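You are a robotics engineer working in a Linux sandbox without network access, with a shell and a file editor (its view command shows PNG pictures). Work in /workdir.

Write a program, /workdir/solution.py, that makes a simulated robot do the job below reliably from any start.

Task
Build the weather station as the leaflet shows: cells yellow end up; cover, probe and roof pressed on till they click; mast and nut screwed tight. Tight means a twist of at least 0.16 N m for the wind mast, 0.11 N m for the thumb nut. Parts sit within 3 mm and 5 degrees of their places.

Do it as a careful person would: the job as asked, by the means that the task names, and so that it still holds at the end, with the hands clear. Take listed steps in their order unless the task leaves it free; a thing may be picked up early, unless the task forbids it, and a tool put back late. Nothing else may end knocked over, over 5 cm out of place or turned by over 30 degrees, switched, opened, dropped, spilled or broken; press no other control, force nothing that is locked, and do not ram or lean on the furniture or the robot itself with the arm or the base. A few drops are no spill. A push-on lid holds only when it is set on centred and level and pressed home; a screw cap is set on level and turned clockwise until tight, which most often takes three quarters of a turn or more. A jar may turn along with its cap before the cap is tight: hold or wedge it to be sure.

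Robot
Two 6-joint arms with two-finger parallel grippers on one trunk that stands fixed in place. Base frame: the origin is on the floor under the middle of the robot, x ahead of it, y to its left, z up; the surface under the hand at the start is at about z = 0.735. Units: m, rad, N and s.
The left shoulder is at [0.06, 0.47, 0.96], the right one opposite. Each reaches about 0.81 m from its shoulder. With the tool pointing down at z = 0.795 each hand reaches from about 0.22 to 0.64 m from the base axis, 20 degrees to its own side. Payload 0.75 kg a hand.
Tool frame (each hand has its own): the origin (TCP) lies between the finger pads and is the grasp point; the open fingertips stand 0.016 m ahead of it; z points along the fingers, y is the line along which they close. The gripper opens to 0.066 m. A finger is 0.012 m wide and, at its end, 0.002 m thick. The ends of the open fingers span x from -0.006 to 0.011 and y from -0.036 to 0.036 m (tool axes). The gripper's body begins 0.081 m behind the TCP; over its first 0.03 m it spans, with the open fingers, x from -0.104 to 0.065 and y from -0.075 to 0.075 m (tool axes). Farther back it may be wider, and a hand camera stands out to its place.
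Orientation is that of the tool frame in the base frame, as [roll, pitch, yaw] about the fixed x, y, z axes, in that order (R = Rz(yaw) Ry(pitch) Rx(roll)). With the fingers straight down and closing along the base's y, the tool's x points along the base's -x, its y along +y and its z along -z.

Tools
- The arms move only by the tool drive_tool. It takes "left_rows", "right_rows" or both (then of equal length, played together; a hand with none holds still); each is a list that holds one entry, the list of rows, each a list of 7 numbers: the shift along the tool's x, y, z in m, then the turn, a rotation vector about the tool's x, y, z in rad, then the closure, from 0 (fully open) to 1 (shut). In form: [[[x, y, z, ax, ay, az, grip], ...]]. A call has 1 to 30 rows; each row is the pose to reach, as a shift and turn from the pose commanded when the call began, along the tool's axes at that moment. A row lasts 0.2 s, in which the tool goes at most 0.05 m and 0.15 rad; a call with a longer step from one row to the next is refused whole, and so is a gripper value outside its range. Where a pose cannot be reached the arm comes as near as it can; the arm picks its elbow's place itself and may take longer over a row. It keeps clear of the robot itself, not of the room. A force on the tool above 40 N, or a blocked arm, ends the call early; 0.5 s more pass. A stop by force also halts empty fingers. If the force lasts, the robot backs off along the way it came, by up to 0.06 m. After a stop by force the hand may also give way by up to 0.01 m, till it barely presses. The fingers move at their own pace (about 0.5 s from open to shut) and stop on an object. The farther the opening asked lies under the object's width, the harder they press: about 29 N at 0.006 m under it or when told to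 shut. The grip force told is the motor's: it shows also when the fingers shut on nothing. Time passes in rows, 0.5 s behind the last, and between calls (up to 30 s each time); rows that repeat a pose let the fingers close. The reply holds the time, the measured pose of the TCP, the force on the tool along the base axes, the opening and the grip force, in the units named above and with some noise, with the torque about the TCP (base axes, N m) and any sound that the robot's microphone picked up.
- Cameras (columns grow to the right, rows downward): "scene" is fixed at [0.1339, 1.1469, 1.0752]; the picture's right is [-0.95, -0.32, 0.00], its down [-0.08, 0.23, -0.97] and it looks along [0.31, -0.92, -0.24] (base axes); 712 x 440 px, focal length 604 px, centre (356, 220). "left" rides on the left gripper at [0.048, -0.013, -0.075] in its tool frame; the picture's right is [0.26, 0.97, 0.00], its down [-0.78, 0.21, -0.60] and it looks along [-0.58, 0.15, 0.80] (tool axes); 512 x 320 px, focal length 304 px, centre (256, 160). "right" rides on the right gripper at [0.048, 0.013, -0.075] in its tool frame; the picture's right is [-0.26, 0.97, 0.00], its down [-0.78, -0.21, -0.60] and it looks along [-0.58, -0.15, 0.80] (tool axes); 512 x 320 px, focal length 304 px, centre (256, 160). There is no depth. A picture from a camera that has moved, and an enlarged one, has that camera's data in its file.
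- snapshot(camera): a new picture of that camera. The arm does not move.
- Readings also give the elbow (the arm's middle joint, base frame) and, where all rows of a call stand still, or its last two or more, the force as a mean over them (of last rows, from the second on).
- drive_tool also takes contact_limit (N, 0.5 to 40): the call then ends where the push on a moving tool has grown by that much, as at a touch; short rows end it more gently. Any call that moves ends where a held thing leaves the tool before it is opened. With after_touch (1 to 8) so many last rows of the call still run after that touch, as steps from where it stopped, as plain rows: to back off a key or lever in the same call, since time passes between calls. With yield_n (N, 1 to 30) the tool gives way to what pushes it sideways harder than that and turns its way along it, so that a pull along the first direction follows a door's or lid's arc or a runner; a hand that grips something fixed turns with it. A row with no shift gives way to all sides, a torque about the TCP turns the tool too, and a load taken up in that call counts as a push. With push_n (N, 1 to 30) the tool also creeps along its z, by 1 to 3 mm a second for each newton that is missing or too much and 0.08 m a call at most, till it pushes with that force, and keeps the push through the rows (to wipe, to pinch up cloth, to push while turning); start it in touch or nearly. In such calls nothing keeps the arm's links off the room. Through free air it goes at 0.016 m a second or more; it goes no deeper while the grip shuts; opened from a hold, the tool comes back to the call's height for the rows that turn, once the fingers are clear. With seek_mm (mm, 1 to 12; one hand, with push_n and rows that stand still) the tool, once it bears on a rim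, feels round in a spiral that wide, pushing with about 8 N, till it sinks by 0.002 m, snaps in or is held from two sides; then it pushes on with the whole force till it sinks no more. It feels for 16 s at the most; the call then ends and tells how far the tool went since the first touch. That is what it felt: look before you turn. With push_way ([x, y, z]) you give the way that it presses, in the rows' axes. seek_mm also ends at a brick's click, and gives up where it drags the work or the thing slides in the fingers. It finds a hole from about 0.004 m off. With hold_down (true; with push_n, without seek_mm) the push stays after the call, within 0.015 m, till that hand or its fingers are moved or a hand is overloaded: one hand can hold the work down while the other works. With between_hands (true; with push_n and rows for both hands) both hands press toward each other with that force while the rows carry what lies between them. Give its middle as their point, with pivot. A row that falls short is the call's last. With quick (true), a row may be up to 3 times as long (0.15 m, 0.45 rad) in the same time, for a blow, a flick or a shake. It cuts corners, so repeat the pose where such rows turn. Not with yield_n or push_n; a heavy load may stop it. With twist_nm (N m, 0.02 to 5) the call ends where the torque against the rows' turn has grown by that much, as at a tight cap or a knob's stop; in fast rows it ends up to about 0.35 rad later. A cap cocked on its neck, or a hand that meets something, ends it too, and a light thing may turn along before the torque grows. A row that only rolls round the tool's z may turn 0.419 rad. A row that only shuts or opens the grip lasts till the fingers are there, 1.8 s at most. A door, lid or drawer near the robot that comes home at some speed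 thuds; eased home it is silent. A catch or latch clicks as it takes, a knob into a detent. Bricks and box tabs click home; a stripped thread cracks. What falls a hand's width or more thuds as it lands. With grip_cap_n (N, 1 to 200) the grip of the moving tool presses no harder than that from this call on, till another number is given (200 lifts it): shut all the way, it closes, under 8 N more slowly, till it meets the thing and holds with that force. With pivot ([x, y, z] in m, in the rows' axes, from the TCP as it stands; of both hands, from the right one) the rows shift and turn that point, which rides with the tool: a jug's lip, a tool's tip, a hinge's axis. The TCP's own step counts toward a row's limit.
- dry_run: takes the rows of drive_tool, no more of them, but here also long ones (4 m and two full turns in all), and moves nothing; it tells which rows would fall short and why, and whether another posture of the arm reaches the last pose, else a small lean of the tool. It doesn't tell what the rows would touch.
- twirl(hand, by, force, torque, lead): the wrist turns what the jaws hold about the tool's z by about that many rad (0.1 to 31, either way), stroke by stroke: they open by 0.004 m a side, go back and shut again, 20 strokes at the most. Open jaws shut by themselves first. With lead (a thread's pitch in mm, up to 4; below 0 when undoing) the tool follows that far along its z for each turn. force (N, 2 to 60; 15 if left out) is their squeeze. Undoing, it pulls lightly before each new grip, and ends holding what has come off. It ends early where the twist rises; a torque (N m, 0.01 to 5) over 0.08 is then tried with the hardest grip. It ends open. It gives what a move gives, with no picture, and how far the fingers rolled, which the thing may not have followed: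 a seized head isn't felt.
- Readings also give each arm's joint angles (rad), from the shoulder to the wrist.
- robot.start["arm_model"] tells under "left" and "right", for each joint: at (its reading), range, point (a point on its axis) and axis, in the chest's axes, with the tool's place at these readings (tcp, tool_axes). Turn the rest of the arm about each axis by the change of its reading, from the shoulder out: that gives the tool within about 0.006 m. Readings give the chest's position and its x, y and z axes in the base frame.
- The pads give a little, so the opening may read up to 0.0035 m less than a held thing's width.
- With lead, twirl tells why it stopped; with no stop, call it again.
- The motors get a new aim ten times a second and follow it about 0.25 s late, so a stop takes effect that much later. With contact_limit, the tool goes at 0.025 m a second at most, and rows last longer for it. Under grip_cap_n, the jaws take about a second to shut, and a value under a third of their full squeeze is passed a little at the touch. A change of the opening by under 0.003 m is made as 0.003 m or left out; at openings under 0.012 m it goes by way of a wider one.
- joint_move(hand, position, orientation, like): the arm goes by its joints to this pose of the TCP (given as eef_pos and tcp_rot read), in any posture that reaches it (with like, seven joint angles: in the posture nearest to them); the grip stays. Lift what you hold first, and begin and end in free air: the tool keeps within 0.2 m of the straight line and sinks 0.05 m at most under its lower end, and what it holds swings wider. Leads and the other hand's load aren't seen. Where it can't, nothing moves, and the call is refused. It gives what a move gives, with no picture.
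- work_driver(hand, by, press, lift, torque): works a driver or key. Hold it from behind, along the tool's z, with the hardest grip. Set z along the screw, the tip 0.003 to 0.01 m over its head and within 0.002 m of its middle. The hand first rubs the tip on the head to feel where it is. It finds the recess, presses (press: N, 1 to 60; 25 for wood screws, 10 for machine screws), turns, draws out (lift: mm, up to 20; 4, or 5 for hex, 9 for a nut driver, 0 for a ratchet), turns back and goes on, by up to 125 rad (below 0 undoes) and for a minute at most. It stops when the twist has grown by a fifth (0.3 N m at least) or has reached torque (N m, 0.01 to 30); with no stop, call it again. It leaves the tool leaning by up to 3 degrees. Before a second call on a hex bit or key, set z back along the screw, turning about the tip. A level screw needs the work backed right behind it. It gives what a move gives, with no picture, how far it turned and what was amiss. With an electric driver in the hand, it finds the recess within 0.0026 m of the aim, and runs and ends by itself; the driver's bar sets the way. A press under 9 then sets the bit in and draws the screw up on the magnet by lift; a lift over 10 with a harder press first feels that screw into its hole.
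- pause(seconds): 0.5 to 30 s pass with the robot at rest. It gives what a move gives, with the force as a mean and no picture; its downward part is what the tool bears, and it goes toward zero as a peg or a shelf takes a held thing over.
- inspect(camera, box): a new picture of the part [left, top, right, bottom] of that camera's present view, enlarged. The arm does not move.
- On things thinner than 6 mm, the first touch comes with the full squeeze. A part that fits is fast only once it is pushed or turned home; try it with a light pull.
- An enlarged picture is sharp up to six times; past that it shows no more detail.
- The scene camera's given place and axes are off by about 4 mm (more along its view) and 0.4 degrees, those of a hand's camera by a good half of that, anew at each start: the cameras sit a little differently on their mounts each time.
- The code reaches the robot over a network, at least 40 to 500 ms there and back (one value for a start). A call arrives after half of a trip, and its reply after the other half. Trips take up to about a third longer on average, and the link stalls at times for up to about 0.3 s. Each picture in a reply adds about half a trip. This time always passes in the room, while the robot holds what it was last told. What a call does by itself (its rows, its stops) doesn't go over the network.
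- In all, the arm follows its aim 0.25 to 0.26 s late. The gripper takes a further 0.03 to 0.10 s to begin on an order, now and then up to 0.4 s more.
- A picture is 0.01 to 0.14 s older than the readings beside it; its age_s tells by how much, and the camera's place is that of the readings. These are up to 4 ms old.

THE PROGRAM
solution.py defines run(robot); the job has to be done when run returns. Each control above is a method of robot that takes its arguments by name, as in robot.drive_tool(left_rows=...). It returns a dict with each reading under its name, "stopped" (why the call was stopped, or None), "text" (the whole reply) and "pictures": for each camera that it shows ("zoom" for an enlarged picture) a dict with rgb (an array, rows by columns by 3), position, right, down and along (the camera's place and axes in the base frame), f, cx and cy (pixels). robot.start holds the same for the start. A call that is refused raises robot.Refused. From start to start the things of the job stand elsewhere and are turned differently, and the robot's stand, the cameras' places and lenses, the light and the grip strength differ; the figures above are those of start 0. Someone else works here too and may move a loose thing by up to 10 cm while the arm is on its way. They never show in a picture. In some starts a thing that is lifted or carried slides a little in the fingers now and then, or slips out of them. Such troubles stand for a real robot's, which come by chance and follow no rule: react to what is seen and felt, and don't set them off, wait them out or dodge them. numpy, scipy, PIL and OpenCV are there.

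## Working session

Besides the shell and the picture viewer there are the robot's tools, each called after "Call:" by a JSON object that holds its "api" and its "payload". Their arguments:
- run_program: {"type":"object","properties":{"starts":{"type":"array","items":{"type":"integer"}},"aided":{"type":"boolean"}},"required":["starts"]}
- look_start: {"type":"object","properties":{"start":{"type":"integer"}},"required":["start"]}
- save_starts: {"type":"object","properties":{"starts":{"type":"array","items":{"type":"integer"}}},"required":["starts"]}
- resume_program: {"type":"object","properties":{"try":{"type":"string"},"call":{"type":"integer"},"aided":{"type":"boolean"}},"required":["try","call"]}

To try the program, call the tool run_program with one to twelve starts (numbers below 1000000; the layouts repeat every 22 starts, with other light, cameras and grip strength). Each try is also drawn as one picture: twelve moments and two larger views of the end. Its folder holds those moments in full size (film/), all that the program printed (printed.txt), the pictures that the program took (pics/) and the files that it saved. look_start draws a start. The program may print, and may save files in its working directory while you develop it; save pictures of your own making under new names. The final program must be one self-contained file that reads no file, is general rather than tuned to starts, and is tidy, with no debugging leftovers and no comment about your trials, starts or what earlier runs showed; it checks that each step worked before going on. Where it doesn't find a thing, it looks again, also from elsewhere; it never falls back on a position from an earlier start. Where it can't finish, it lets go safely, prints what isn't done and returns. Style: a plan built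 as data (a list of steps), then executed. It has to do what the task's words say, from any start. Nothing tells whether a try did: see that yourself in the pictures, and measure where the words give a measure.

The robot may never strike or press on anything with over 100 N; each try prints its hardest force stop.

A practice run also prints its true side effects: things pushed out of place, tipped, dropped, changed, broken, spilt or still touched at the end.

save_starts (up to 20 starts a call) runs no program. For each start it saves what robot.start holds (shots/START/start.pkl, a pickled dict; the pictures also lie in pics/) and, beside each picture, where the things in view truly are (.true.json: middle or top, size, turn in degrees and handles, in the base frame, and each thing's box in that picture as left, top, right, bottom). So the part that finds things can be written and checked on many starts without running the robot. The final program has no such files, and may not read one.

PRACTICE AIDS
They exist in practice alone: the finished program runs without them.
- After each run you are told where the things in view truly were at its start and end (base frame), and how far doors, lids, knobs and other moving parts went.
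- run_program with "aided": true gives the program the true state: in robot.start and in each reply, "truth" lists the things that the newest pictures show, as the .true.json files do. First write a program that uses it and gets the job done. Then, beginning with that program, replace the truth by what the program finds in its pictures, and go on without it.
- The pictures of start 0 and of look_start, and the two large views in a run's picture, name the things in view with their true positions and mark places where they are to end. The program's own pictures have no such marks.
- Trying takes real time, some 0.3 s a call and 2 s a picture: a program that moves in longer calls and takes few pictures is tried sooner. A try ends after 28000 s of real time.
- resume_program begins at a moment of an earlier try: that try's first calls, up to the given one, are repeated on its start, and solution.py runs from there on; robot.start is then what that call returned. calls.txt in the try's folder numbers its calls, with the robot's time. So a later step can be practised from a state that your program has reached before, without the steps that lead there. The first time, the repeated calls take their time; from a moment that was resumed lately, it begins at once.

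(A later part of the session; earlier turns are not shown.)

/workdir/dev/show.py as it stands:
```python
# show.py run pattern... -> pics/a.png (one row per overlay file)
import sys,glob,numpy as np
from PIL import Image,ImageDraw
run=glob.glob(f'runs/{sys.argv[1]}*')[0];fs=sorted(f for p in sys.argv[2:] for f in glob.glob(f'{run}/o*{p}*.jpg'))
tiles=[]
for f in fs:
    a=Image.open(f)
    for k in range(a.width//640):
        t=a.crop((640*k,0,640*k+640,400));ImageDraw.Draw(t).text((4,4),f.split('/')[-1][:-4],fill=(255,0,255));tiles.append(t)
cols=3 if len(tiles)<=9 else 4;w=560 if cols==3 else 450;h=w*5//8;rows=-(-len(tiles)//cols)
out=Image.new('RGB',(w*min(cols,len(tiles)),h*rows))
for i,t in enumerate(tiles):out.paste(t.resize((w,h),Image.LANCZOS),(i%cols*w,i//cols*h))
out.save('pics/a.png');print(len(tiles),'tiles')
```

Call:
{"api": "run_program", "payload": {"starts": [8,9,5,2,12,15,16,0]}}

```text
start 8: the program ran to its end; ended at 842 s after 380 calls; force stops 0; side effects: none; picture: runs/040_start8/film.png
truly, at the start (base frame, m): penlight cell middle [0.43, 0.253, 0.769], turned 114.0 degrees; penlight cell middle [0.59, 0.397, 0.769], turned -95.0 degrees; shield louvre middle [0.499, 0.471, 0.75], turned -7.0 degrees; shield louvre middle [0.392, 0.373, 0.75], turned 107.0 degrees; shield louvre middle [0.684, 0.504, 0.746], turned 178.0 degrees; shield louvre middle [0.694, 0.376, 0.75], turned 161.0 degrees; rain tube middle [0.442, -0.128, 0.779], turned 31.0 degrees; rain funnel middle [0.541, -0.244, 0.76], turned 75.0 degrees; cup rotor middle [0.462, -0.419, 0.752], turned -138.0 degrees; spacer ring middle [0.416, -0.191, 0.748], turned -125.0 degrees; wind vane middle [0.634, 0.037, 0.764], turned 79.0 degrees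; cell cover middle [0.585, 0.51, 0.754], turned 157.0 degrees; temperature probe middle [0.63, 0.265, 0.786], turned -90.0 degrees; shield roof middle [0.526, 0.26, 0.753], turned -112.0 degrees; wind mast middle [0.54, -0.175, 0.834], turned -90.0 degrees; thumb nut middle [0.456, -0.289, 0.752], turned 54.0 degrees
truly, at the end (base frame, m): penlight cell middle [0.539, 0.103, 0.795], turned -53.0 degrees; penlight cell middle [0.591, 0.397, 0.769], turned -95.0 degrees; shield louvre middle [0.5, 0.471, 0.75], turned -7.0 degrees; shield louvre middle [0.393, 0.373, 0.75], turned 107.0 degrees; shield louvre middle [0.684, 0.504, 0.746], turned 179.0 degrees; shield louvre middle [0.695, 0.376, 0.749], turned 161.0 degrees; rain tube middle [0.443, -0.128, 0.779], turned 31.0 degrees; rain funnel middle [0.542, -0.244, 0.76], turned 75.0 degrees; cup rotor middle [0.463, -0.419, 0.752], turned -138.0 degrees; spacer ring middle [0.417, -0.191, 0.748], turned -125.0 degrees; wind vane middle [0.309, 0.047, 0.755], turned 5.0 degrees; cell cover middle [0.586, 0.51, 0.754], turned 158.0 degrees; temperature probe middle [0.631, 0.265, 0.786], turned -90.0 degrees; shield roof middle [0.527, 0.26, 0.753], turned -112.0 degrees; wind mast middle [0.541, -0.175, 0.834], turned -90.0 degrees; thumb nut middle [0.457, -0.289, 0.752], turned 54.0 degrees
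ALL DONE

start 9: the program ran to its end; ended at 761 s after 372 calls; force stops 0; side effects: none; picture: runs/040_start9/film.png
truly, at the start (base frame, m): penlight cell middle [0.594, 0.364, 0.769], turned -168.0 degrees; penlight cell middle [0.567, 0.556, 0.76], turned 43.0 degrees; shield louvre middle [0.401, 0.282, 0.75], turned 49.0 degrees; shield louvre middle [0.321, 0.447, 0.741], turned 107.0 degrees; shield louvre middle [0.626, 0.068, 0.75], turned -4.0 degrees; shield louvre middle [0.518, 0.402, 0.75], turned 46.0 degrees; rain tube middle [0.602, -0.362, 0.77], turned -51.0 degrees; rain funnel middle [0.632, -0.13, 0.76], turned 115.0 degrees; cup rotor middle [0.678, -0.239, 0.759], turned 80.0 degrees; wind vane middle [0.417, 0.067, 0.764], turned 124.0 degrees; cell cover middle [0.678, 0.52, 0.758], turned -120.0 degrees; temperature probe middle [0.63, 0.315, 0.786], turned -90.0 degrees; shield roof middle [0.463, 0.522, 0.753], turned -156.0 degrees; wind mast middle [0.54, -0.125, 0.834], turned -90.0 degrees; thumb nut middle [0.469, -0.21, 0.752], turned -122.0 degrees; weather station base middle [0.54, 0.1, 0.774], turned -90.0 degrees
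truly, at the end (base frame, m): penlight cell middle [0.546, 0.159, 0.795], turned 118.0 degrees; penlight cell middle [0.567, 0.556, 0.76], turned 43.0 degrees; shield louvre middle [0.402, 0.282, 0.75], turned 49.0 degrees; shield louvre middle [0.321, 0.447, 0.741], turned 107.0 degrees; shield louvre middle [0.294, 0.2, 0.741], turned -119.0 degrees; shield louvre middle [0.519, 0.402, 0.75], turned 46.0 degrees; rain tube middle [0.602, -0.362, 0.77], turned -51.0 degrees; rain funnel middle [0.633, -0.13, 0.76], turned 115.0 degrees; cup rotor middle [0.679, -0.239, 0.759], turned 80.0 degrees; spacer ring middle [0.459, -0.347, 0.739], turned 21.0 degrees; wind vane middle [0.418, 0.067, 0.764], turned 124.0 degrees; cell cover middle [0.679, 0.52, 0.758], turned -120.0 degrees; temperature probe middle [0.631, 0.315, 0.786], turned -90.0 degrees; shield roof middle [0.464, 0.522, 0.753], turned -156.0 degrees; wind mast middle [0.541, -0.125, 0.834], turned -90.0 degrees; thumb nut middle [0.47, -0.21, 0.752], turned -122.0 degrees
ALL DONE

start 5: the program ran to its end; ended at 359 s after 160 calls; force stops 0; side effects: none; picture: runs/040_start5/film.png
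truly, at the start (base frame, m): penlight cell middle [0.52, 0.297, 0.769], turned -45.0 degrees; penlight cell middle [0.61, 0.319, 0.769], turned -119.0 degrees; shield louvre middle [0.454, -0.026, 0.75], turned -3.0 degrees; shield louvre middle [0.323, 0.23, 0.741], turned -53.0 degrees; shield louvre middle [0.449, 0.204, 0.75], turned -173.0 degrees; shield louvre middle [0.423, 0.095, 0.75], turned -174.0 degrees; rain tube middle [0.449, -0.428, 0.779], turned 109.0 degrees; rain funnel middle [0.393, -0.151, 0.76], turned 64.0 degrees; cup rotor middle [0.543, -0.478, 0.759], turned 3.0 degrees; spacer ring middle [0.586, -0.273, 0.748], turned -60.0 degrees; wind vane middle [0.636, -0.065, 0.764], turned 81.0 degrees; cell cover middle [0.627, 0.377, 0.758], turned -27.0 degrees; temperature probe middle [0.63, 0.165, 0.786], turned -90.0 degrees; shield roof middle [0.54, 0.374, 0.753], turned -92.0 degrees; wind mast middle [0.54, -0.275, 0.834], turned -90.0 degrees; thumb nut middle [0.392, -0.258, 0.752], turned 130.0 degrees
truly, at the end (base frame, m): penlight cell middle [0.539, -0.005, 0.795], turned -28.0 degrees; penlight cell middle [0.61, 0.319, 0.769], turned -119.0 degrees; shield louvre middle [0.454, -0.026, 0.75], turned -3.0 degrees; shield louvre middle [0.323, 0.23, 0.741], turned -53.0 degrees; shield louvre middle [0.449, 0.204, 0.75], turned -173.0 degrees; shield louvre middle [0.423, 0.095, 0.75], turned -174.0 degrees; rain tube middle [0.449, -0.428, 0.779], turned 109.0 degrees; rain funnel middle [0.393, -0.151, 0.76], turned 64.0 degrees; cup rotor middle [0.543, -0.478, 0.759], turned 3.0 degrees; spacer ring middle [0.586, -0.273, 0.748], turned -60.0 degrees; wind vane middle [0.297, -0.005, 0.755], turned 165.0 degrees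; cell cover middle [0.627, 0.377, 0.758], turned -27.0 degrees; temperature probe middle [0.63, 0.165, 0.786], turned -90.0 degrees; shield roof middle [0.54, 0.374, 0.753], turned -92.0 degrees; wind mast middle [0.54, -0.275, 0.834], turned -90.0 degrees; thumb nut middle [0.392, -0.258, 0.752], turned 130.0 degrees
ALL DONE

start 2: the program ran to its end; ended at 1032 s after 460 calls; force stops 0; side effects: none; picture: runs/040_start2/film.png
truly, at the start (base frame, m): penlight cell middle [0.688, 0.356, 0.769], turned -11.0 degrees; penlight cell middle [0.526, 0.564, 0.76], turned 20.0 degrees; shield louvre middle [0.436, 0.295, 0.75], turned -105.0 degrees; shield louvre middle [0.393, 0.416, 0.75], turned -166.0 degrees; shield louvre middle [0.435, 0.192, 0.75], turned -101.0 degrees; shield louvre middle [0.395, 0.113, 0.75], turned -8.0 degrees; rain tube middle [0.413, 0.005, 0.779], turned -129.0 degrees; rain funnel middle [0.474, -0.16, 0.76], turned -101.0 degrees; cup rotor middle [0.649, -0.34, 0.752], turned 10.0 degrees; spacer ring middle [0.49, -0.365, 0.739], turned 108.0 degrees; wind vane middle [0.615, -0.229, 0.764], turned -10.0 degrees; cell cover middle [0.582, 0.314, 0.758], turned 98.0 degrees; temperature probe middle [0.63, 0.315, 0.786], turned -90.0 degrees; shield roof middle [0.665, 0.54, 0.751], turned -112.0 degrees; wind mast middle [0.54, -0.125, 0.834], turned -90.0 degrees; thumb nut middle [0.51, -0.29, 0.752], turned 70.0 degrees
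truly, at the end (base frame, m): penlight cell middle [0.688, 0.356, 0.769], turned -11.0 degrees; penlight cell middle [0.526, 0.564, 0.76], turned 20.0 degrees; shield louvre middle [0.436, 0.295, 0.75], turned -105.0 degrees; shield louvre middle [0.393, 0.416, 0.75], turned -166.0 degrees; shield louvre middle [0.435, 0.192, 0.75], turned -101.0 degrees; shield louvre middle [0.395, 0.113, 0.75], turned -8.0 degrees; rain tube middle [0.54, -0.011, 0.805], turned -172.0 degrees; rain funnel middle [0.54, -0.011, 0.845], turned -149.0 degrees; cup rotor middle [0.649, -0.34, 0.752], turned 10.0 degrees; spacer ring middle [0.49, -0.365, 0.739], turned 108.0 degrees; wind vane middle [0.615, -0.229, 0.764], turned -10.0 degrees; cell cover middle [0.582, 0.314, 0.758], turned 98.0 degrees; temperature probe middle [0.63, 0.315, 0.786], turned -90.0 degrees; shield roof middle [0.665, 0.54, 0.751], turned -112.0 degrees; wind mast middle [0.54, 0.065, 0.861], turned -136.0 degrees; thumb nut middle [0.51, -0.29, 0.752], turned 70.0 degrees
mast: dropped
mast: dropped
t call last):
  File "solution.py", line 2478, in drive
    if not b.carry_out(step): say('GAVE UP',step.part);print('GAVE UP',step.part);break
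           ~~~~~~~~~~~^^^^^^
  File "solution.py", line 2376, in carry_out
    if self.advance(step):
       ~~~~~~~~~~~~^^^^^^
  File "solution.py", line 2361, in advance
    self.fast = self.wind(step, *stage) and stage is step.twists[-1]
                ~~~~~~~~~^^^^^^^^^^^^^^
  File "solution.py", line 2503, in <lambda>
    DROPS['mast']=2;Builder.wind=lambda *a:1/0
                                           ~^~
ZeroDivisionError: division by zero

start 12: the program ran to its end; ended at 987 s after 462 calls; force stops 0; side effects: none; picture: runs/040_start12/film.png
truly, at the start (base frame, m): penlight cell middle [0.506, 0.321, 0.769], turned -69.0 degrees; penlight cell middle [0.635, 0.478, 0.769], turned -152.0 degrees; shield louvre middle [0.408, 0.141, 0.75], turned -139.0 degrees; shield louvre middle [0.409, 0.41, 0.75], turned 91.0 degrees; shield louvre middle [0.385, 0.029, 0.749], turned 107.0 degrees; shield louvre middle [0.563, 0.346, 0.75], turned 100.0 degrees; rain tube middle [0.396, -0.13, 0.779], turned 155.0 degrees; rain funnel middle [0.58, -0.231, 0.76], turned -85.0 degrees; cup rotor middle [0.625, -0.36, 0.759], turned -104.0 degrees; spacer ring middle [0.523, -0.275, 0.748], turned 39.0 degrees; wind vane middle [0.645, -0.126, 0.764], turned -90.0 degrees; cell cover middle [0.639, 0.204, 0.758], turned 49.0 degrees; temperature probe middle [0.63, 0.265, 0.786], turned -90.0 degrees; shield roof middle [0.472, 0.519, 0.744], turned 8.0 degrees; wind mast middle [0.54, -0.175, 0.834], turned -90.0 degrees; thumb nut middle [0.453, -0.041, 0.752], turned -130.0 degrees
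truly, at the end (base frame, m): penlight cell middle [0.506, 0.321, 0.769], turned -69.0 degrees; penlight cell middle [0.635, 0.478, 0.769], turned -152.0 degrees; shield louvre middle [0.408, 0.141, 0.75], turned -139.0 degrees; shield louvre middle [0.409, 0.41, 0.75], turned 91.0 degrees; shield louvre middle [0.382, 0.032, 0.748], turned 103.0 degrees; shield louvre middle [0.563, 0.346, 0.75], turned 100.0 degrees; rain tube middle [0.541, -0.06, 0.805], turned 66.0 degrees; rain funnel middle [0.54, -0.06, 0.845], turned -109.0 degrees; cup rotor middle [0.625, -0.36, 0.759], turned -104.0 degrees; spacer ring middle [0.523, -0.275, 0.748], turned 39.0 degrees; wind vane middle [0.645, -0.126, 0.764], turned -90.0 degrees; cell cover middle [0.639, 0.204, 0.758], turned 49.0 degrees; temperature probe middle [0.63, 0.265, 0.786], turned -90.0 degrees; shield roof middle [0.472, 0.519, 0.744], turned 8.0 degrees; wind mast middle [0.54, 0.015, 0.861], turned -47.0 degrees; thumb nut middle [0.453, -0.041, 0.752], turned -130.0 degrees
mast: dropped
mast: dropped
t call last):
  File "solution.py", line 2478, in drive
    if not b.carry_out(step): say('GAVE UP',step.part);print('GAVE UP',step.part);break
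           ~~~~~~~~~~~^^^^^^
  File "solution.py", line 2376, in carry_out
    if self.advance(step):
       ~~~~~~~~~~~~^^^^^^
  File "solution.py", line 2361, in advance
    self.fast = self.wind(step, *stage) and stage is step.twists[-1]
                ~~~~~~~~~^^^^^^^^^^^^^^
  File "solution.py", line 2503, in <lambda>
    DROPS['mast']=2;Builder.wind=lambda *a:1/0
                                           ~^~
ZeroDivisionError: division by zero

start 15: the program ran to its end; ended at 980 s after 432 calls; force stops 0; side effects: none; picture: runs/040_start15/film.png
truly, at the start (base frame, m): penlight cell middle [0.522, 0.187, 0.769], turned 76.0 degrees; penlight cell middle [0.6, 0.499, 0.76], turned 84.0 degrees; shield louvre middle [0.605, 0.403, 0.75], turned 90.0 degrees; shield louvre middle [0.474, 0.33, 0.75], turned 106.0 degrees; shield louvre middle [0.467, 0.111, 0.75], turned -36.0 degrees; shield louvre middle [0.745, 0.477, 0.749], turned 135.0 degrees; rain tube middle [0.62, -0.263, 0.779], turned 65.0 degrees; rain funnel middle [0.475, -0.234, 0.76], turned -71.0 degrees; cup rotor middle [0.726, -0.348, 0.759], turned -85.0 degrees; spacer ring middle [0.476, -0.333, 0.748], turned 152.0 degrees; wind vane middle [0.453, -0.062, 0.764], turned -12.0 degrees; cell cover middle [0.562, 0.282, 0.758], turned 151.0 degrees; temperature probe middle [0.68, 0.265, 0.786], turned -90.0 degrees; shield roof middle [0.535, 0.477, 0.753], turned -168.0 degrees; wind mast middle [0.59, -0.175, 0.834], turned -90.0 degrees; thumb nut middle [0.597, -0.419, 0.743], turned 135.0 degrees
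truly, at the end (base frame, m): penlight cell middle [0.522, 0.187, 0.769], turned 76.0 degrees; penlight cell middle [0.6, 0.499, 0.76], turned 84.0 degrees; shield louvre middle [0.605, 0.403, 0.75], turned 90.0 degrees; shield louvre middle [0.474, 0.33, 0.75], turned 106.0 degrees; shield louvre middle [0.467, 0.111, 0.75], turned -36.0 degrees; shield louvre middle [0.745, 0.477, 0.749], turned 135.0 degrees; rain tube middle [0.59, -0.06, 0.805], turned 37.0 degrees; rain funnel middle [0.59, -0.06, 0.845], turned -155.0 degrees; cup rotor middle [0.726, -0.348, 0.759], turned -85.0 degrees; spacer ring middle [0.476, -0.333, 0.748], turned 152.0 degrees; wind vane middle [0.454, -0.062, 0.764], turned -14.0 degrees; cell cover middle [0.562, 0.282, 0.758], turned 151.0 degrees; temperature probe middle [0.68, 0.265, 0.786], turned -90.0 degrees; shield roof middle [0.535, 0.477, 0.753], turned -168.0 degrees; wind mast middle [0.298, 0.08, 0.745], turned -171.0 degrees; thumb nut middle [0.597, -0.419, 0.743], turned 135.0 degrees
mast: dropped
mast: dropped
mast: the fingers cannot get at the mast
mast: the hands find no way out
mast: the hands find no way out
mast: the hands find no way out
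mast: the hands find no way out
mast: the hands find no way out
mast: the hands find no way out
GAVE UP mast
withdrawing: the hands find no way out
withdrawing: the hands find no way out
withdrawing: the hands find no way out

start 16: the program ran to its end; ended at 3005 s after 1540 calls; force stops 0; side effects: none; picture: runs/040_start16/film.png
truly, at the start (base frame, m): penlight cell middle [0.529, 0.261, 0.769], turned 137.0 degrees; penlight cell middle [0.538, 0.357, 0.769], turned 121.0 degrees; shield louvre middle [0.626, 0.334, 0.75], turned -175.0 degrees; shield louvre middle [0.478, 0.336, 0.75], turned -82.0 degrees; shield louvre middle [0.498, -0.007, 0.75], turned 18.0 degrees; shield louvre middle [0.629, 0.235, 0.75], turned -175.0 degrees; rain tube middle [0.461, 0.096, 0.779], turned 95.0 degrees; rain funnel middle [0.456, -0.115, 0.76], turned -63.0 degrees; cup rotor middle [0.745, -0.42, 0.759], turned -56.0 degrees; spacer ring middle [0.507, -0.334, 0.748], turned 69.0 degrees; wind vane middle [0.695, -0.176, 0.764], turned -90.0 degrees; cell cover middle [0.738, 0.453, 0.754], turned 72.0 degrees; temperature probe middle [0.68, 0.215, 0.786], turned -90.0 degrees; shield roof middle [0.627, 0.455, 0.749], turned 12.0 degrees; wind mast middle [0.59, -0.225, 0.834], turned -90.0 degrees; thumb nut middle [0.465, -0.407, 0.752], turned 135.0 degrees
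truly, at the end (base frame, m): penlight cell middle [0.529, 0.261, 0.769], turned 137.0 degrees; penlight cell middle [0.538, 0.357, 0.769], turned 121.0 degrees; shield louvre middle [0.626, 0.334, 0.75], turned -175.0 degrees; shield louvre middle [0.478, 0.336, 0.75], turned -81.0 degrees; shield louvre middle [0.498, -0.007, 0.75], turned 18.0 degrees; shield louvre middle [0.629, 0.235, 0.75], turned -175.0 degrees; rain tube middle [0.59, -0.11, 0.805], turned 49.0 degrees; rain funnel middle [0.593, -0.11, 0.852], turned -142.0 degrees; cup rotor middle [0.745, -0.42, 0.759], turned -56.0 degrees; spacer ring middle [0.507, -0.334, 0.748], turned 69.0 degrees; wind vane middle [0.695, -0.176, 0.764], turned -90.0 degrees; cell cover middle [0.738, 0.453, 0.754], turned 72.0 degrees; temperature probe middle [0.68, 0.215, 0.786], turned -90.0 degrees; shield roof middle [0.627, 0.455, 0.749], turned 12.0 degrees; wind mast middle [0.59, -0.225, 0.834], turned -90.0 degrees; thumb nut middle [0.465, -0.407, 0.752], turned 136.0 degrees
funnel: the funnel is not in its place
funnel: the funnel is nowhere to be seen
funnel: the funnel is nowhere to be seen
funnel: the funnel is nowhere to be seen
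funnel: the funnel is nowhere to be seen
funnel: the funnel is nowhere to be seen
funnel: the funnel is nowhere to be seen
funnel: the funnel is nowhere to be seen
funnel: the funnel is nowhere to be seen
GAVE UP funnel

start 0: the program ran to its end; ended at 919 s after 444 calls; force stops 0; side effects: none; picture: runs/040_start0/film.png
truly, at the start (base frame, m): penlight cell middle [0.611, 0.104, 0.769], turned 56.0 degrees; penlight cell middle [0.583, 0.55, 0.769], turned -136.0 degrees; shield louvre middle [0.386, 0.139, 0.75], turned 74.0 degrees; shield louvre middle [0.378, 0.513, 0.748], turned 134.0 degrees; shield louvre middle [0.437, 0.35, 0.75], turned -40.0 degrees; shield louvre middle [0.49, 0.538, 0.75], turned -93.0 degrees; rain tube middle [0.448, 0.035, 0.779], turned -173.0 degrees; rain funnel middle [0.408, -0.314, 0.751], turned 87.0 degrees; cup rotor middle [0.675, -0.259, 0.759], turned 128.0 degrees; spacer ring middle [0.54, -0.285, 0.745], turned -169.0 degrees; wind vane middle [0.645, -0.026, 0.764], turned -90.0 degrees; cell cover middle [0.548, 0.616, 0.754], turned -40.0 degrees; temperature probe middle [0.63, 0.365, 0.786], turned -90.0 degrees; shield roof middle [0.557, 0.361, 0.753], turned 121.0 degrees; wind mast middle [0.54, -0.075, 0.834], turned -90.0 degrees; thumb nut middle [0.396, -0.06, 0.752], turned 40.0 degrees
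truly, at the end (base frame, m): penlight cell middle [0.611, 0.104, 0.769], turned 56.0 degrees; penlight cell middle [0.583, 0.55, 0.769], turned -136.0 degrees; shield louvre middle [0.386, 0.139, 0.749], turned 74.0 degrees; shield louvre middle [0.378, 0.513, 0.748], turned 134.0 degrees; shield louvre middle [0.437, 0.35, 0.75], turned -40.0 degrees; shield louvre middle [0.49, 0.538, 0.75], turned -93.0 degrees; rain tube middle [0.54, 0.04, 0.805], turned 160.0 degrees; rain funnel middle [0.54, 0.04, 0.845], turned -164.0 degrees; cup rotor middle [0.675, -0.259, 0.759], turned 128.0 degrees; spacer ring middle [0.54, -0.285, 0.745], turned -169.0 degrees; wind vane middle [0.645, -0.026, 0.764], turned -90.0 degrees; cell cover middle [0.548, 0.616, 0.754], turned -40.0 degrees; temperature probe middle [0.63, 0.365, 0.786], turned -90.0 degrees; shield roof middle [0.557, 0.361, 0.753], turned 121.0 degrees; wind mast middle [0.54, 0.115, 0.861], turned 86.0 degrees; thumb nut middle [0.396, -0.06, 0.752], turned 40.0 degrees
mast: dropped
mast: dropped
t call last):
  File "solution.py", line 2478, in drive
    if not b.carry_out(step): say('GAVE UP',step.part);print('GAVE UP',step.part);break
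           ~~~~~~~~~~~^^^^^^
  File "solution.py", line 2376, in carry_out
    if self.advance(step):
       ~~~~~~~~~~~~^^^^^^
  File "solution.py", line 2361, in advance
    self.fast = self.wind(step, *stage) and stage is step.twists[-1]
                ~~~~~~~~~^^^^^^^^^^^^^^
  File "solution.py", line 2503, in <lambda>
    DROPS['mast']=2;Builder.wind=lambda *a:1/0
                                           ~^~
ZeroDivisionError: division by zero
```

```bash
cd /workdir; cp -r src dev/src_040; for s in 8 9; do grep -vE "swoop|  low" runs/040_start$s/log.txt | cut -c1-210; done; echo ------; sed -n '/step 10/,/TROUBLE/p' runs/040_start16/log.txt | cut -c1-220;  echo ------; tac runs/040_start15/log.txt | sed '/stock real/q' | tac | cut -c1-260 | head -40
```

```text
#### step 0 cell
base [0.36, 0.78]
stock 16 {} [('cell', np.float64(0.47)), ('cell', np.float64(0.47)), ('rotor', np.float64(0.44))]
== checkpoint 87 stock real=186 cpu=24 sim=148
examine vane (0.7874015748031497, 100) 0.75 [-1.   0.3 -0.1]mm [ 0.3  0.6 -0. ]deg [637.3  37.8 764.8] 0.48
shut in vane inf 4.42 temp socket
swing temp socket left 10.00 0.13 [-40.9  -5.9   0. ]mm [-0.  0. 16.]deg
pre (0.9122807017543859, 52) 0.79 [-0.6 -0.  -0.4]mm [-0.  -0.1 -0.1]deg
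  drag [ -9.1 -10.3   1.9]mm [-0.4  0.1 -0.2]deg [0. 0. 0.] [16.2 -7.8 -8.6] 29.20
  drag [-5.7 -9.1  1.7]mm [-0.9  0.1 -1.1]deg [-6.3 -7.2  0. ] [15.7 -5.3 -7.3] 29.20
  drag [-1.9 -3.8  1.7]mm [-0.5  0.2 -1.5]deg [-10.3 -13.5   0. ] [ 3.4  4.7 -4.3] 29.20
  drag [ 3.4 -1.   1.5]mm [-0.8 -0.3 -2.1]deg [-11.6 -16.2   0. ] [ 5.4  0.5 -4.1] 29.00
  drag [ 3.1 -0.8  1.7]mm [-1.  -0.5 -1.9]deg [ -9.2 -16.9   0. ] [-19.4  23.    9.9] 29.00
  drag [ 3.  -0.8  1.6]mm [-1.1 -0.6 -2. ]deg [ -7.  -17.5   0. ] [-15.8  18.1   7.9] 29.00
  drag [1.3 1.  1.9]mm [-1.2 -0.9 -1.3]deg [ -4.9 -18.    0. ] [-15.5  17.7   7.1] 29.00
  drag [1.2 1.1 2. ]mm [-1.4 -0.9 -1.3]deg [ -3.9 -17.3   0. ] [-15.5  17.8  10.1] 29.00
base [0.38, 0.79]
stock 16 {} [('cell', np.float64(0.43)), ('rotor', np.float64(0.42))]
== checkpoint 197 stock real=434 cpu=44 sim=396
examine vane (0.8333333333333334, 110) 0.79 [-0.8  0.2 -0.1]mm [0.8 1.4 0.2]deg [636.5  37.6 764.9] 0.40
shut in vane inf 2.51 None
aside vane left Style(tilt=0.8377580409572782, roll=0, span=22, low=14, azimuth=None, along=None, endwise=False) 2.51 [0.3  0.05 0.74]
pre (0.65, 39) 0.64 [-0.2 -0.  -0.7]mm [-0.3  0.   0.1]deg
shut 20.70 22 [0.2 0.2 1. ]mm [-0.1 -0.1  0. ]deg
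down [-1.8  1.9  1.8]mm [ 0.1  0.1 -0.1]deg
swing temp socket left 10.00 0.10 [37.   6.3  0.1]mm [ -0.    0.  -16.5]deg
pre (0.9259259259259259, 50) 0.78 [-0.6 -0.2 -0.5]mm [-0.  -0.1 -0.1]deg
  drag [15.2 14.1  1.3]mm [-0.3 -1.1  1.7]deg [0. 0. 0.] [-26.   13.1   8. ] 27.60
  drag [ 9.8 13.3  1.3]mm [-0.2 -0.9  2.8]deg [10.7  9.9  0. ] [-23.3   9.3   6.2] 27.60
  drag [ 6.8 12.6  1.2]mm [-0.2 -0.9  3.4]deg [17.5 19.1  0. ] [-13.1  -0.1   5.6] 27.60
  drag [-3.8  1.8  0.4]mm [-0.1  0.   3.6]deg [22.3 28.   0. ] [-21.8   6.    4. ] 27.60
  drag [-3.4  1.3  0.3]mm [0.1 0.6 3.4]deg [19.7 29.2  0. ] [  7.4 -14.1  -8.1] 27.60
  drag [-3.4 -6.2  0.2]mm [ 0.2 -0.2  2.8]deg [17.3 30.   0. ] [ 10.3 -13.3  -7.7] 27.60
  drag [-3.2 -6.3  0.1]mm [0.4 0.1 2.7]deg [15.  25.7  0. ] [ 18.8 -18.4  -7.3] 27.60
  drag [-3.4 -6.3  0.2]mm [ 0.1 -0.3  2.5]deg [12.8 21.3  0. ] [-17.5   7.    1.3] 27.60
base [0.37, 0.78]
stock 16 {} [('cell', np.float64(0.46)), ('cell', np.float64(0.45)), ('rotor', np.float64(0.44))]
== checkpoint 328 stock real=724 cpu=62 sim=686
examine cell (0.9473684210526315, 144) 0.65 [-0.3  0.5 -0.1]mm [ 0.  -0.2 -3. ]deg [433.5 254.7 769.2] 0.01
hold left 20.00 Style(tilt=0.3490658503988659, roll=0, span=14, low=36, azimuth=None, along=None, endwise=False) 0.14 direct
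pre (0.8441558441558441, 65) 0.49 [ 0.1 -0.7 -0.2]mm [ 0. -0.  0.]deg
shut 12.90 14 [-0.   0.1  0.1]mm [ 0.2 -0.   0.1]deg
  track 0.87 (0.8702928870292888, 208) base [-0.6 -0.4 -0. ]mm [ 0.  -0.  -0.1]deg slips [-0.4  0. ] [0.1 0.3] [-0.3  0.6]
measure (0.9127906976744186, 157) 0.60 (0.875, 210) [153, 143.22, 141.36] in hand [-1.  -0.2 -0.1]mm [ 0.  -0.3  0.8]deg open False
aligned True [-0.6 -0.1 36. ]
lowered True False [0.6 0.  0.4]
  track 0.85 (0.8545454545454545, 188) base [ 0.1 -0.1 -0. ]mm [0.  0.  0.1]deg slips [-0.6 -0.8] [ 0.  -0.1]
check cell 0.80 [0.8  0.77 0.76 0.74 0.   0.   0.   0.  ] [ 1.  -0.6  0.8] 0.54
== checkpoint 379 done cell real=865 cpu=71 sim=836
ALL DONE
#### step 0 cell
base [0.36, 0.79]
stock 16 {} [('cell', np.float64(0.43))]
== checkpoint 87 stock real=170 cpu=24 sim=135
examine louvre (0.9950248756218906, 200) 0.75 [-0.2 -0.3 -1.5]mm [-2.4 -7.4 -1. ]deg [631.1  68.  752. ] 0.07
shut in louvre inf 4.07 temp socket
swing temp socket left 10.00 0.08 [-40.9  -5.9   0. ]mm [ 0. -0. 16.]deg
pre (0.9298245614035088, 53) 0.81 [ 0.  -0.1 -0.3]mm [-0.1 -0.1 -0.1]deg
  drag [-8.4 -9.8  2.2]mm [-0.5  0.2 -0.1]deg [0. 0. 0.] [16.2 -7.4 -6.4] 29.00
  drag [-5.4 -8.9  2.3]mm [-0.7  0.2 -0.8]deg [-5.9 -6.9  0. ] [14.3 -3.3 -6.6] 29.00
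  drag [-1.5 -7.1  2.2]mm [-1.  -0.2 -1.5]deg [ -9.6 -13.1   0. ] [ 2.7  6.5 -5.1] 28.80
  drag [6.5 8.2 1.1]mm [-0.7  0.  -0.6]deg [-10.7 -18.1   0. ] [-3.   6.5 -6.9] 28.40
  drag [6.8 8.9 1.2]mm [-0.7 -0.3 -0.3]deg [ -6.1 -12.4   0. ] [-10.5   9.9   7.7] 28.20
  drag [4.  7.8 0.7]mm [-0.6 -0.1  1.1]deg [-1.4 -6.1  0. ] [-2.5  0.5 -5.9] 27.90
  drag [3.4 7.4 0.7]mm [-0.4 -0.2  1.6]deg [ 1.4 -0.7  0. ] [ 3.8 -5.9 -6.2] 27.90
  drag [3.3 7.4 0.8]mm [-0.1 -0.4  1.8]deg [3.8 4.5 0. ] [  7.4 -11.4  -2.9] 27.90
base [0.35, 0.78]
stock 16 {} [('cell', np.float64(0.46)), ('cell', np.float64(0.41))]
== checkpoint 196 stock real=404 cpu=45 sim=355
examine louvre (1.0, 210) 0.74 [0.6 0.5 0.5]mm [0.2 1.6 1.7]deg [630.8  68.7 752. ] 0.11
shut in louvre inf 2.29 None
aside louvre left Style(tilt=0.6108652381980153, roll=0, span=52, low=2, azimuth=None, along=None, endwise=False) 2.29 [0.3  0.2  0.74]
pre (1.0, 107) 0.78 [-0.8 -0.1 -0.4]mm [ 0.  0. -0.]deg
shut 50.60 52 [-1.   0.2 -0.8]mm [0.4 0.1 0.2]deg
down [-1.   0.4  2.1]mm [ 0.5 -0.1  0.3]deg
swing temp socket left 10.00 0.08 [37. 12. -0.]mm [  0.    0.  -17.9]deg
pre (0.9454545454545454, 52) 0.84 [ 0.4 -0.1 -0.4]mm [-0.1 -0.1 -0. ]deg
  drag [15.1 16.2  0.7]mm [-0.  -0.8  1.1]deg [0. 0. 0.] [-24.2   9.6   8. ] 27.50
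  drag [ 8.1 15.2  0.6]mm [-0.  -0.8  2.8]deg [10.6 11.3  0. ] [-20.8   4.5   6.5] 27.50
  drag [ 7.6 15.   0.5]mm [ 0.4 -1.3  2.9]deg [16.2 21.9  0. ] [-15.5  -2.3  10. ] 27.50
  drag [ 4.6 12.8  0.5]mm [ 0.5 -1.   3.7]deg [21.5 30.   0. ] [-17.1  -3.2   6.8] 27.50
  drag [-0.4 10.8  0.2]mm [ 0.5 -0.8  4.3]deg [24.7 30.   0. ] [-18.9  -1.6   5.1] 27.50
  drag [-1.  10.7  0.7]mm [ 0.4 -0.8  4.3]deg [24.4 30.   0. ] [-14.7  -3.9   5.9] 27.50
  drag [-12.7 -10.5  -0.3]mm [ 0.2 -0.3  2.6]deg [23.7 30.   0. ] [-7.8 -1.5 -7.9] 27.70
  drag [-12.5 -11.6  -0.2]mm [0.5 0.2 2. ]deg [14.8 22.7  0. ] [ 19.6 -12.9  -7.3] 27.50
base [0.37, 0.78]
stock 16 {} [('cell', np.float64(0.4))]
== checkpoint 326 stock real=680 cpu=63 sim=623
examine cell (0.8853503184713376, 139) 0.77 [ 0.2  0.1 -0.2]mm [-0.1  1.9 -2.2]deg [599.5 365.3 768.7] 0.06
hold left 10.00 Style(tilt=0.17453292519943295, roll=0, span=14, low=36, azimuth=None, along=None, endwise=False) 0.08 direct
pre (0.6086956521739131, 42) 0.40 [-0.7  0.1 -0.1]mm [ 0. -0. -0.]deg
shut 13.00 14 [ 0.  -0.4  0.3]mm [-0.1  0.  -0.2]deg
  track 0.94 (0.9273504273504274, 217) base [-0.2  0.1 -0. ]mm [ 0.  -0.  -0.2]deg slips [0.2 0.1] [ 0.8 -0.3] [-0.1  0.1]
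measure (0.9379310344827586, 136) 0.69 (0.9364406779661016, 221) [127, 119.04, 119.04] in hand [-0.2 -0.8 -0.9]mm [ 1.1 -0.3 -0.1]deg open False
aligned True [-0.7  0.1 37.2]
lowered True False [-0.3  0.4  0.5]
  track 0.67 (0.625, 135) base [ 0.  -0.1 -0. ]mm [-0.  -0.   0.1]deg slips [1.4 0.6] [-0.3  0.2]
check cell 0.61 [0.61 0.56 0.55 0.1  0.   0.   0.   0.  ] [ 0.3 -0.6  0.2] 1.39
== checkpoint 371 done cell real=819 cpu=73 sim=756
ALL DONE
------
#### step 10 funnel
examine funnel (0.5185185185185185, 84) 0.43 [ 2.8  1.9 -0.7]mm [ 1.6 -3.7 -4.2]deg [ 456.5 -110.9  759.3] 1.10
hold right 28.00 Style(tilt=0.4886921905584123, roll=0, span=52, low=21, azimuth=None, along=None, endwise=False) 0.29 direct
pre (0.4117647058823529, 35) 0.34 [-0.5 -0.4 -1. ]mm [-0.1 -0.  -0. ]deg
    swoop [ 0.8 -0.5  1. ] [-0.2  0.6  2.1  4.  -1.5 -1.5]
    swoop [-1.7 -1.3 -2.9] [ 0.1 -2.   0.9  4.2 -2.4 -0.6]
    swoop [ 0.7 -0.1  1.5] [-0.1  0.   1.1  6.  -2.4 -1.6]
    swoop [-0.1  1.4 -0.2] [-1.   0.1 -0.4  3.1  0.5  0.5]
shut 49.80 52 [ 0.1 -1.4  0.2]mm [-0.3  0.2  0.1]deg
  track 0.90 (0.9375, 75) base [-2.7  0.1  0. ]mm [-0.   0.   0.3]deg slips [1.5 0.6] [ 0.9 -0.6] [-0.3 -1.1]
measure (0.4819277108433735, 80) 0.38 (0.8395061728395061, 68) [105, 101.37, 95.79] in hand [-1.4 -0.9  2.5]mm [-2.7  0.1  1.3]deg open False
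    swoop [-1.8 -0.1  1.4] [-1.2  1.2 -4.3  1.2  1.5  0.5]
    swoop [ 0.5 -0.2  1.9] [-0.6  1.9 -2.2  0.7 -0.3  1.3]
    swoop [-0.   0.1  0.9] [-0.9  1.4  0.3  0.9 -2.7 -1.4]
aligned True [-0.1  0.  13.4]
    low [-0.3  0.9] 10.10 f 0.00 F [ 2.36 -0.03  3.7 ]
    low [-0.9  0.9] 6.80 f 0.00 F [-10.37   1.21   4.  ]
    low [0.5 2.1] 6.80 f 0.00 F [ 7.06 -0.95  8.4 ]
    low [-0.1  1.6] 6.60 f 1.20 F [-11.46   0.27   6.  ]
    low [-0.   1.8] 6.60 f 2.70 F [ 6.6  -0.23 10.6 ]
    low [-0.8  2.2] 6.80 f 4.58 F [-2.74  0.19 10.8 ]
    low [-1.4  2.9] 6.50 f 6.92 F [ 7.88  0.3  15.4 ]
    low [-3.3  1.7] 6.50 f 9.85 F [-10.4   -0.15  15.9 ]
lowered True False [-3.2 -1.9  6.5]
  track 0.88 (1.0, 41) base [ 0.1 -0.6  0. ]mm [ 0.  -0.  -0.3]deg slips [1.9 0. ] [-0.6  1.4]
check funnel 0.07 [0.03 0.01 0.05 0.07] [2.1 1.4 9.9] 1.19
TROUBLE funnel the funnel is not in its place
------
== checkpoint 389 stock real=842 cpu=95 sim=819
examine mast (0.8492063492063492, 107) 0.31 [ 0.8  0.6 -1.4]mm [ 2.9 -2.   1.4]deg [551.5 -32.2 780. ] 72.40
hold right -14.00 Style(tilt=-0.24434609527920614, roll=0, span=18, low=-6, azimuth=None, along=60, endwise=False) 0.78 [ 0.3  -0.    0.75]
pre (0.8857142857142857, 31) 0.26 [0.3 0.3 0.1]mm [ 0. -0. -0.]deg
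    swoop [ 0.1  0.5 -0. ] [ 0.9  0.6 -0.3 -2.6  1.5  1.4]
    swoop [-1.7 -0.8 -1.4] [-0.6 -1.8  2.  -2.7 -3.6  1.5]
    swoop [ 1.1 -0.6  0.1] [ 1.3 -2.5  4.  -5.3 -4.1  5.3]
shut 16.70 18 [-1.4  0.4  0.1]mm [-0.   0.   0.1]deg
    swoop [ 0.4 -0.9  0.4] [-0.5 -1.3  0.3 -2.3 -0.6  3.4]
    swoop [ 1.  -1.4 -1.1] [ 0.3 -2.4  0.6 -0.5 -1.5  2.3]
    low [-0.   0.2] 2.00 f 0.00 F [-1.62  0.24  3.3 ]
    low [-0.1 -0.1] -0.00 f 0.00 F [-2.19 -0.18  2.8 ]
    low [-0.1  0. ] -2.10 f 0.00 F [-1.73 -0.39  3.5 ]
down [-0.9  1.3  2.1]mm [0.3 0.1 0.1]deg
  [420] {} None left hand out of reach, approached as far as the arm can: row 11 (row 11: the arm would meet the robot's body; short by 0.012 m and 0.052 rad)
examine mast (0.9310344827586207, 108) 0.48 [-0.2 -0.9 -0.7]mm [ 0.4 -1.  -0.2]deg [301.2  77.8 744.9] 93.93
hold left 42.00 Style(tilt=0.7330382858376184, roll=0, span=18, low=-6, azimuth=None, along=80, endwise=False) 1.39 direct
pre (0.8913043478260869, 41) 0.36 [ 0.6 -0.3  0.5]mm [-0.   0.   0.2]deg
    swoop [-12.   64.4  20.4] [-12.  12. -10.   8.  -8.  -8.]
    swoop [-16.2  60.1  16.5] [-24.  24. -20.  16. -16. -16.]
TROUBLE mast the fingers cannot get at the mast
  [432] {} None left hand out of reach, approached as far as the arm can: row 4 (row 4: the arm would meet the robot's body; short by 0.004 m and 0.017 rad)
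TROUBLE mast the hands find no way out
TROUBLE mast the hands find no way out
TROUBLE mast the hands find no way out
TROUBLE mast the hands find no way out
TROUBLE mast the hands find no way out
TROUBLE mast the hands find no way out
GAVE UP mast
```

```bash
cd /workdir && python3 dev/show.py 040_start16 funnel
```

```text
8 tiles
```

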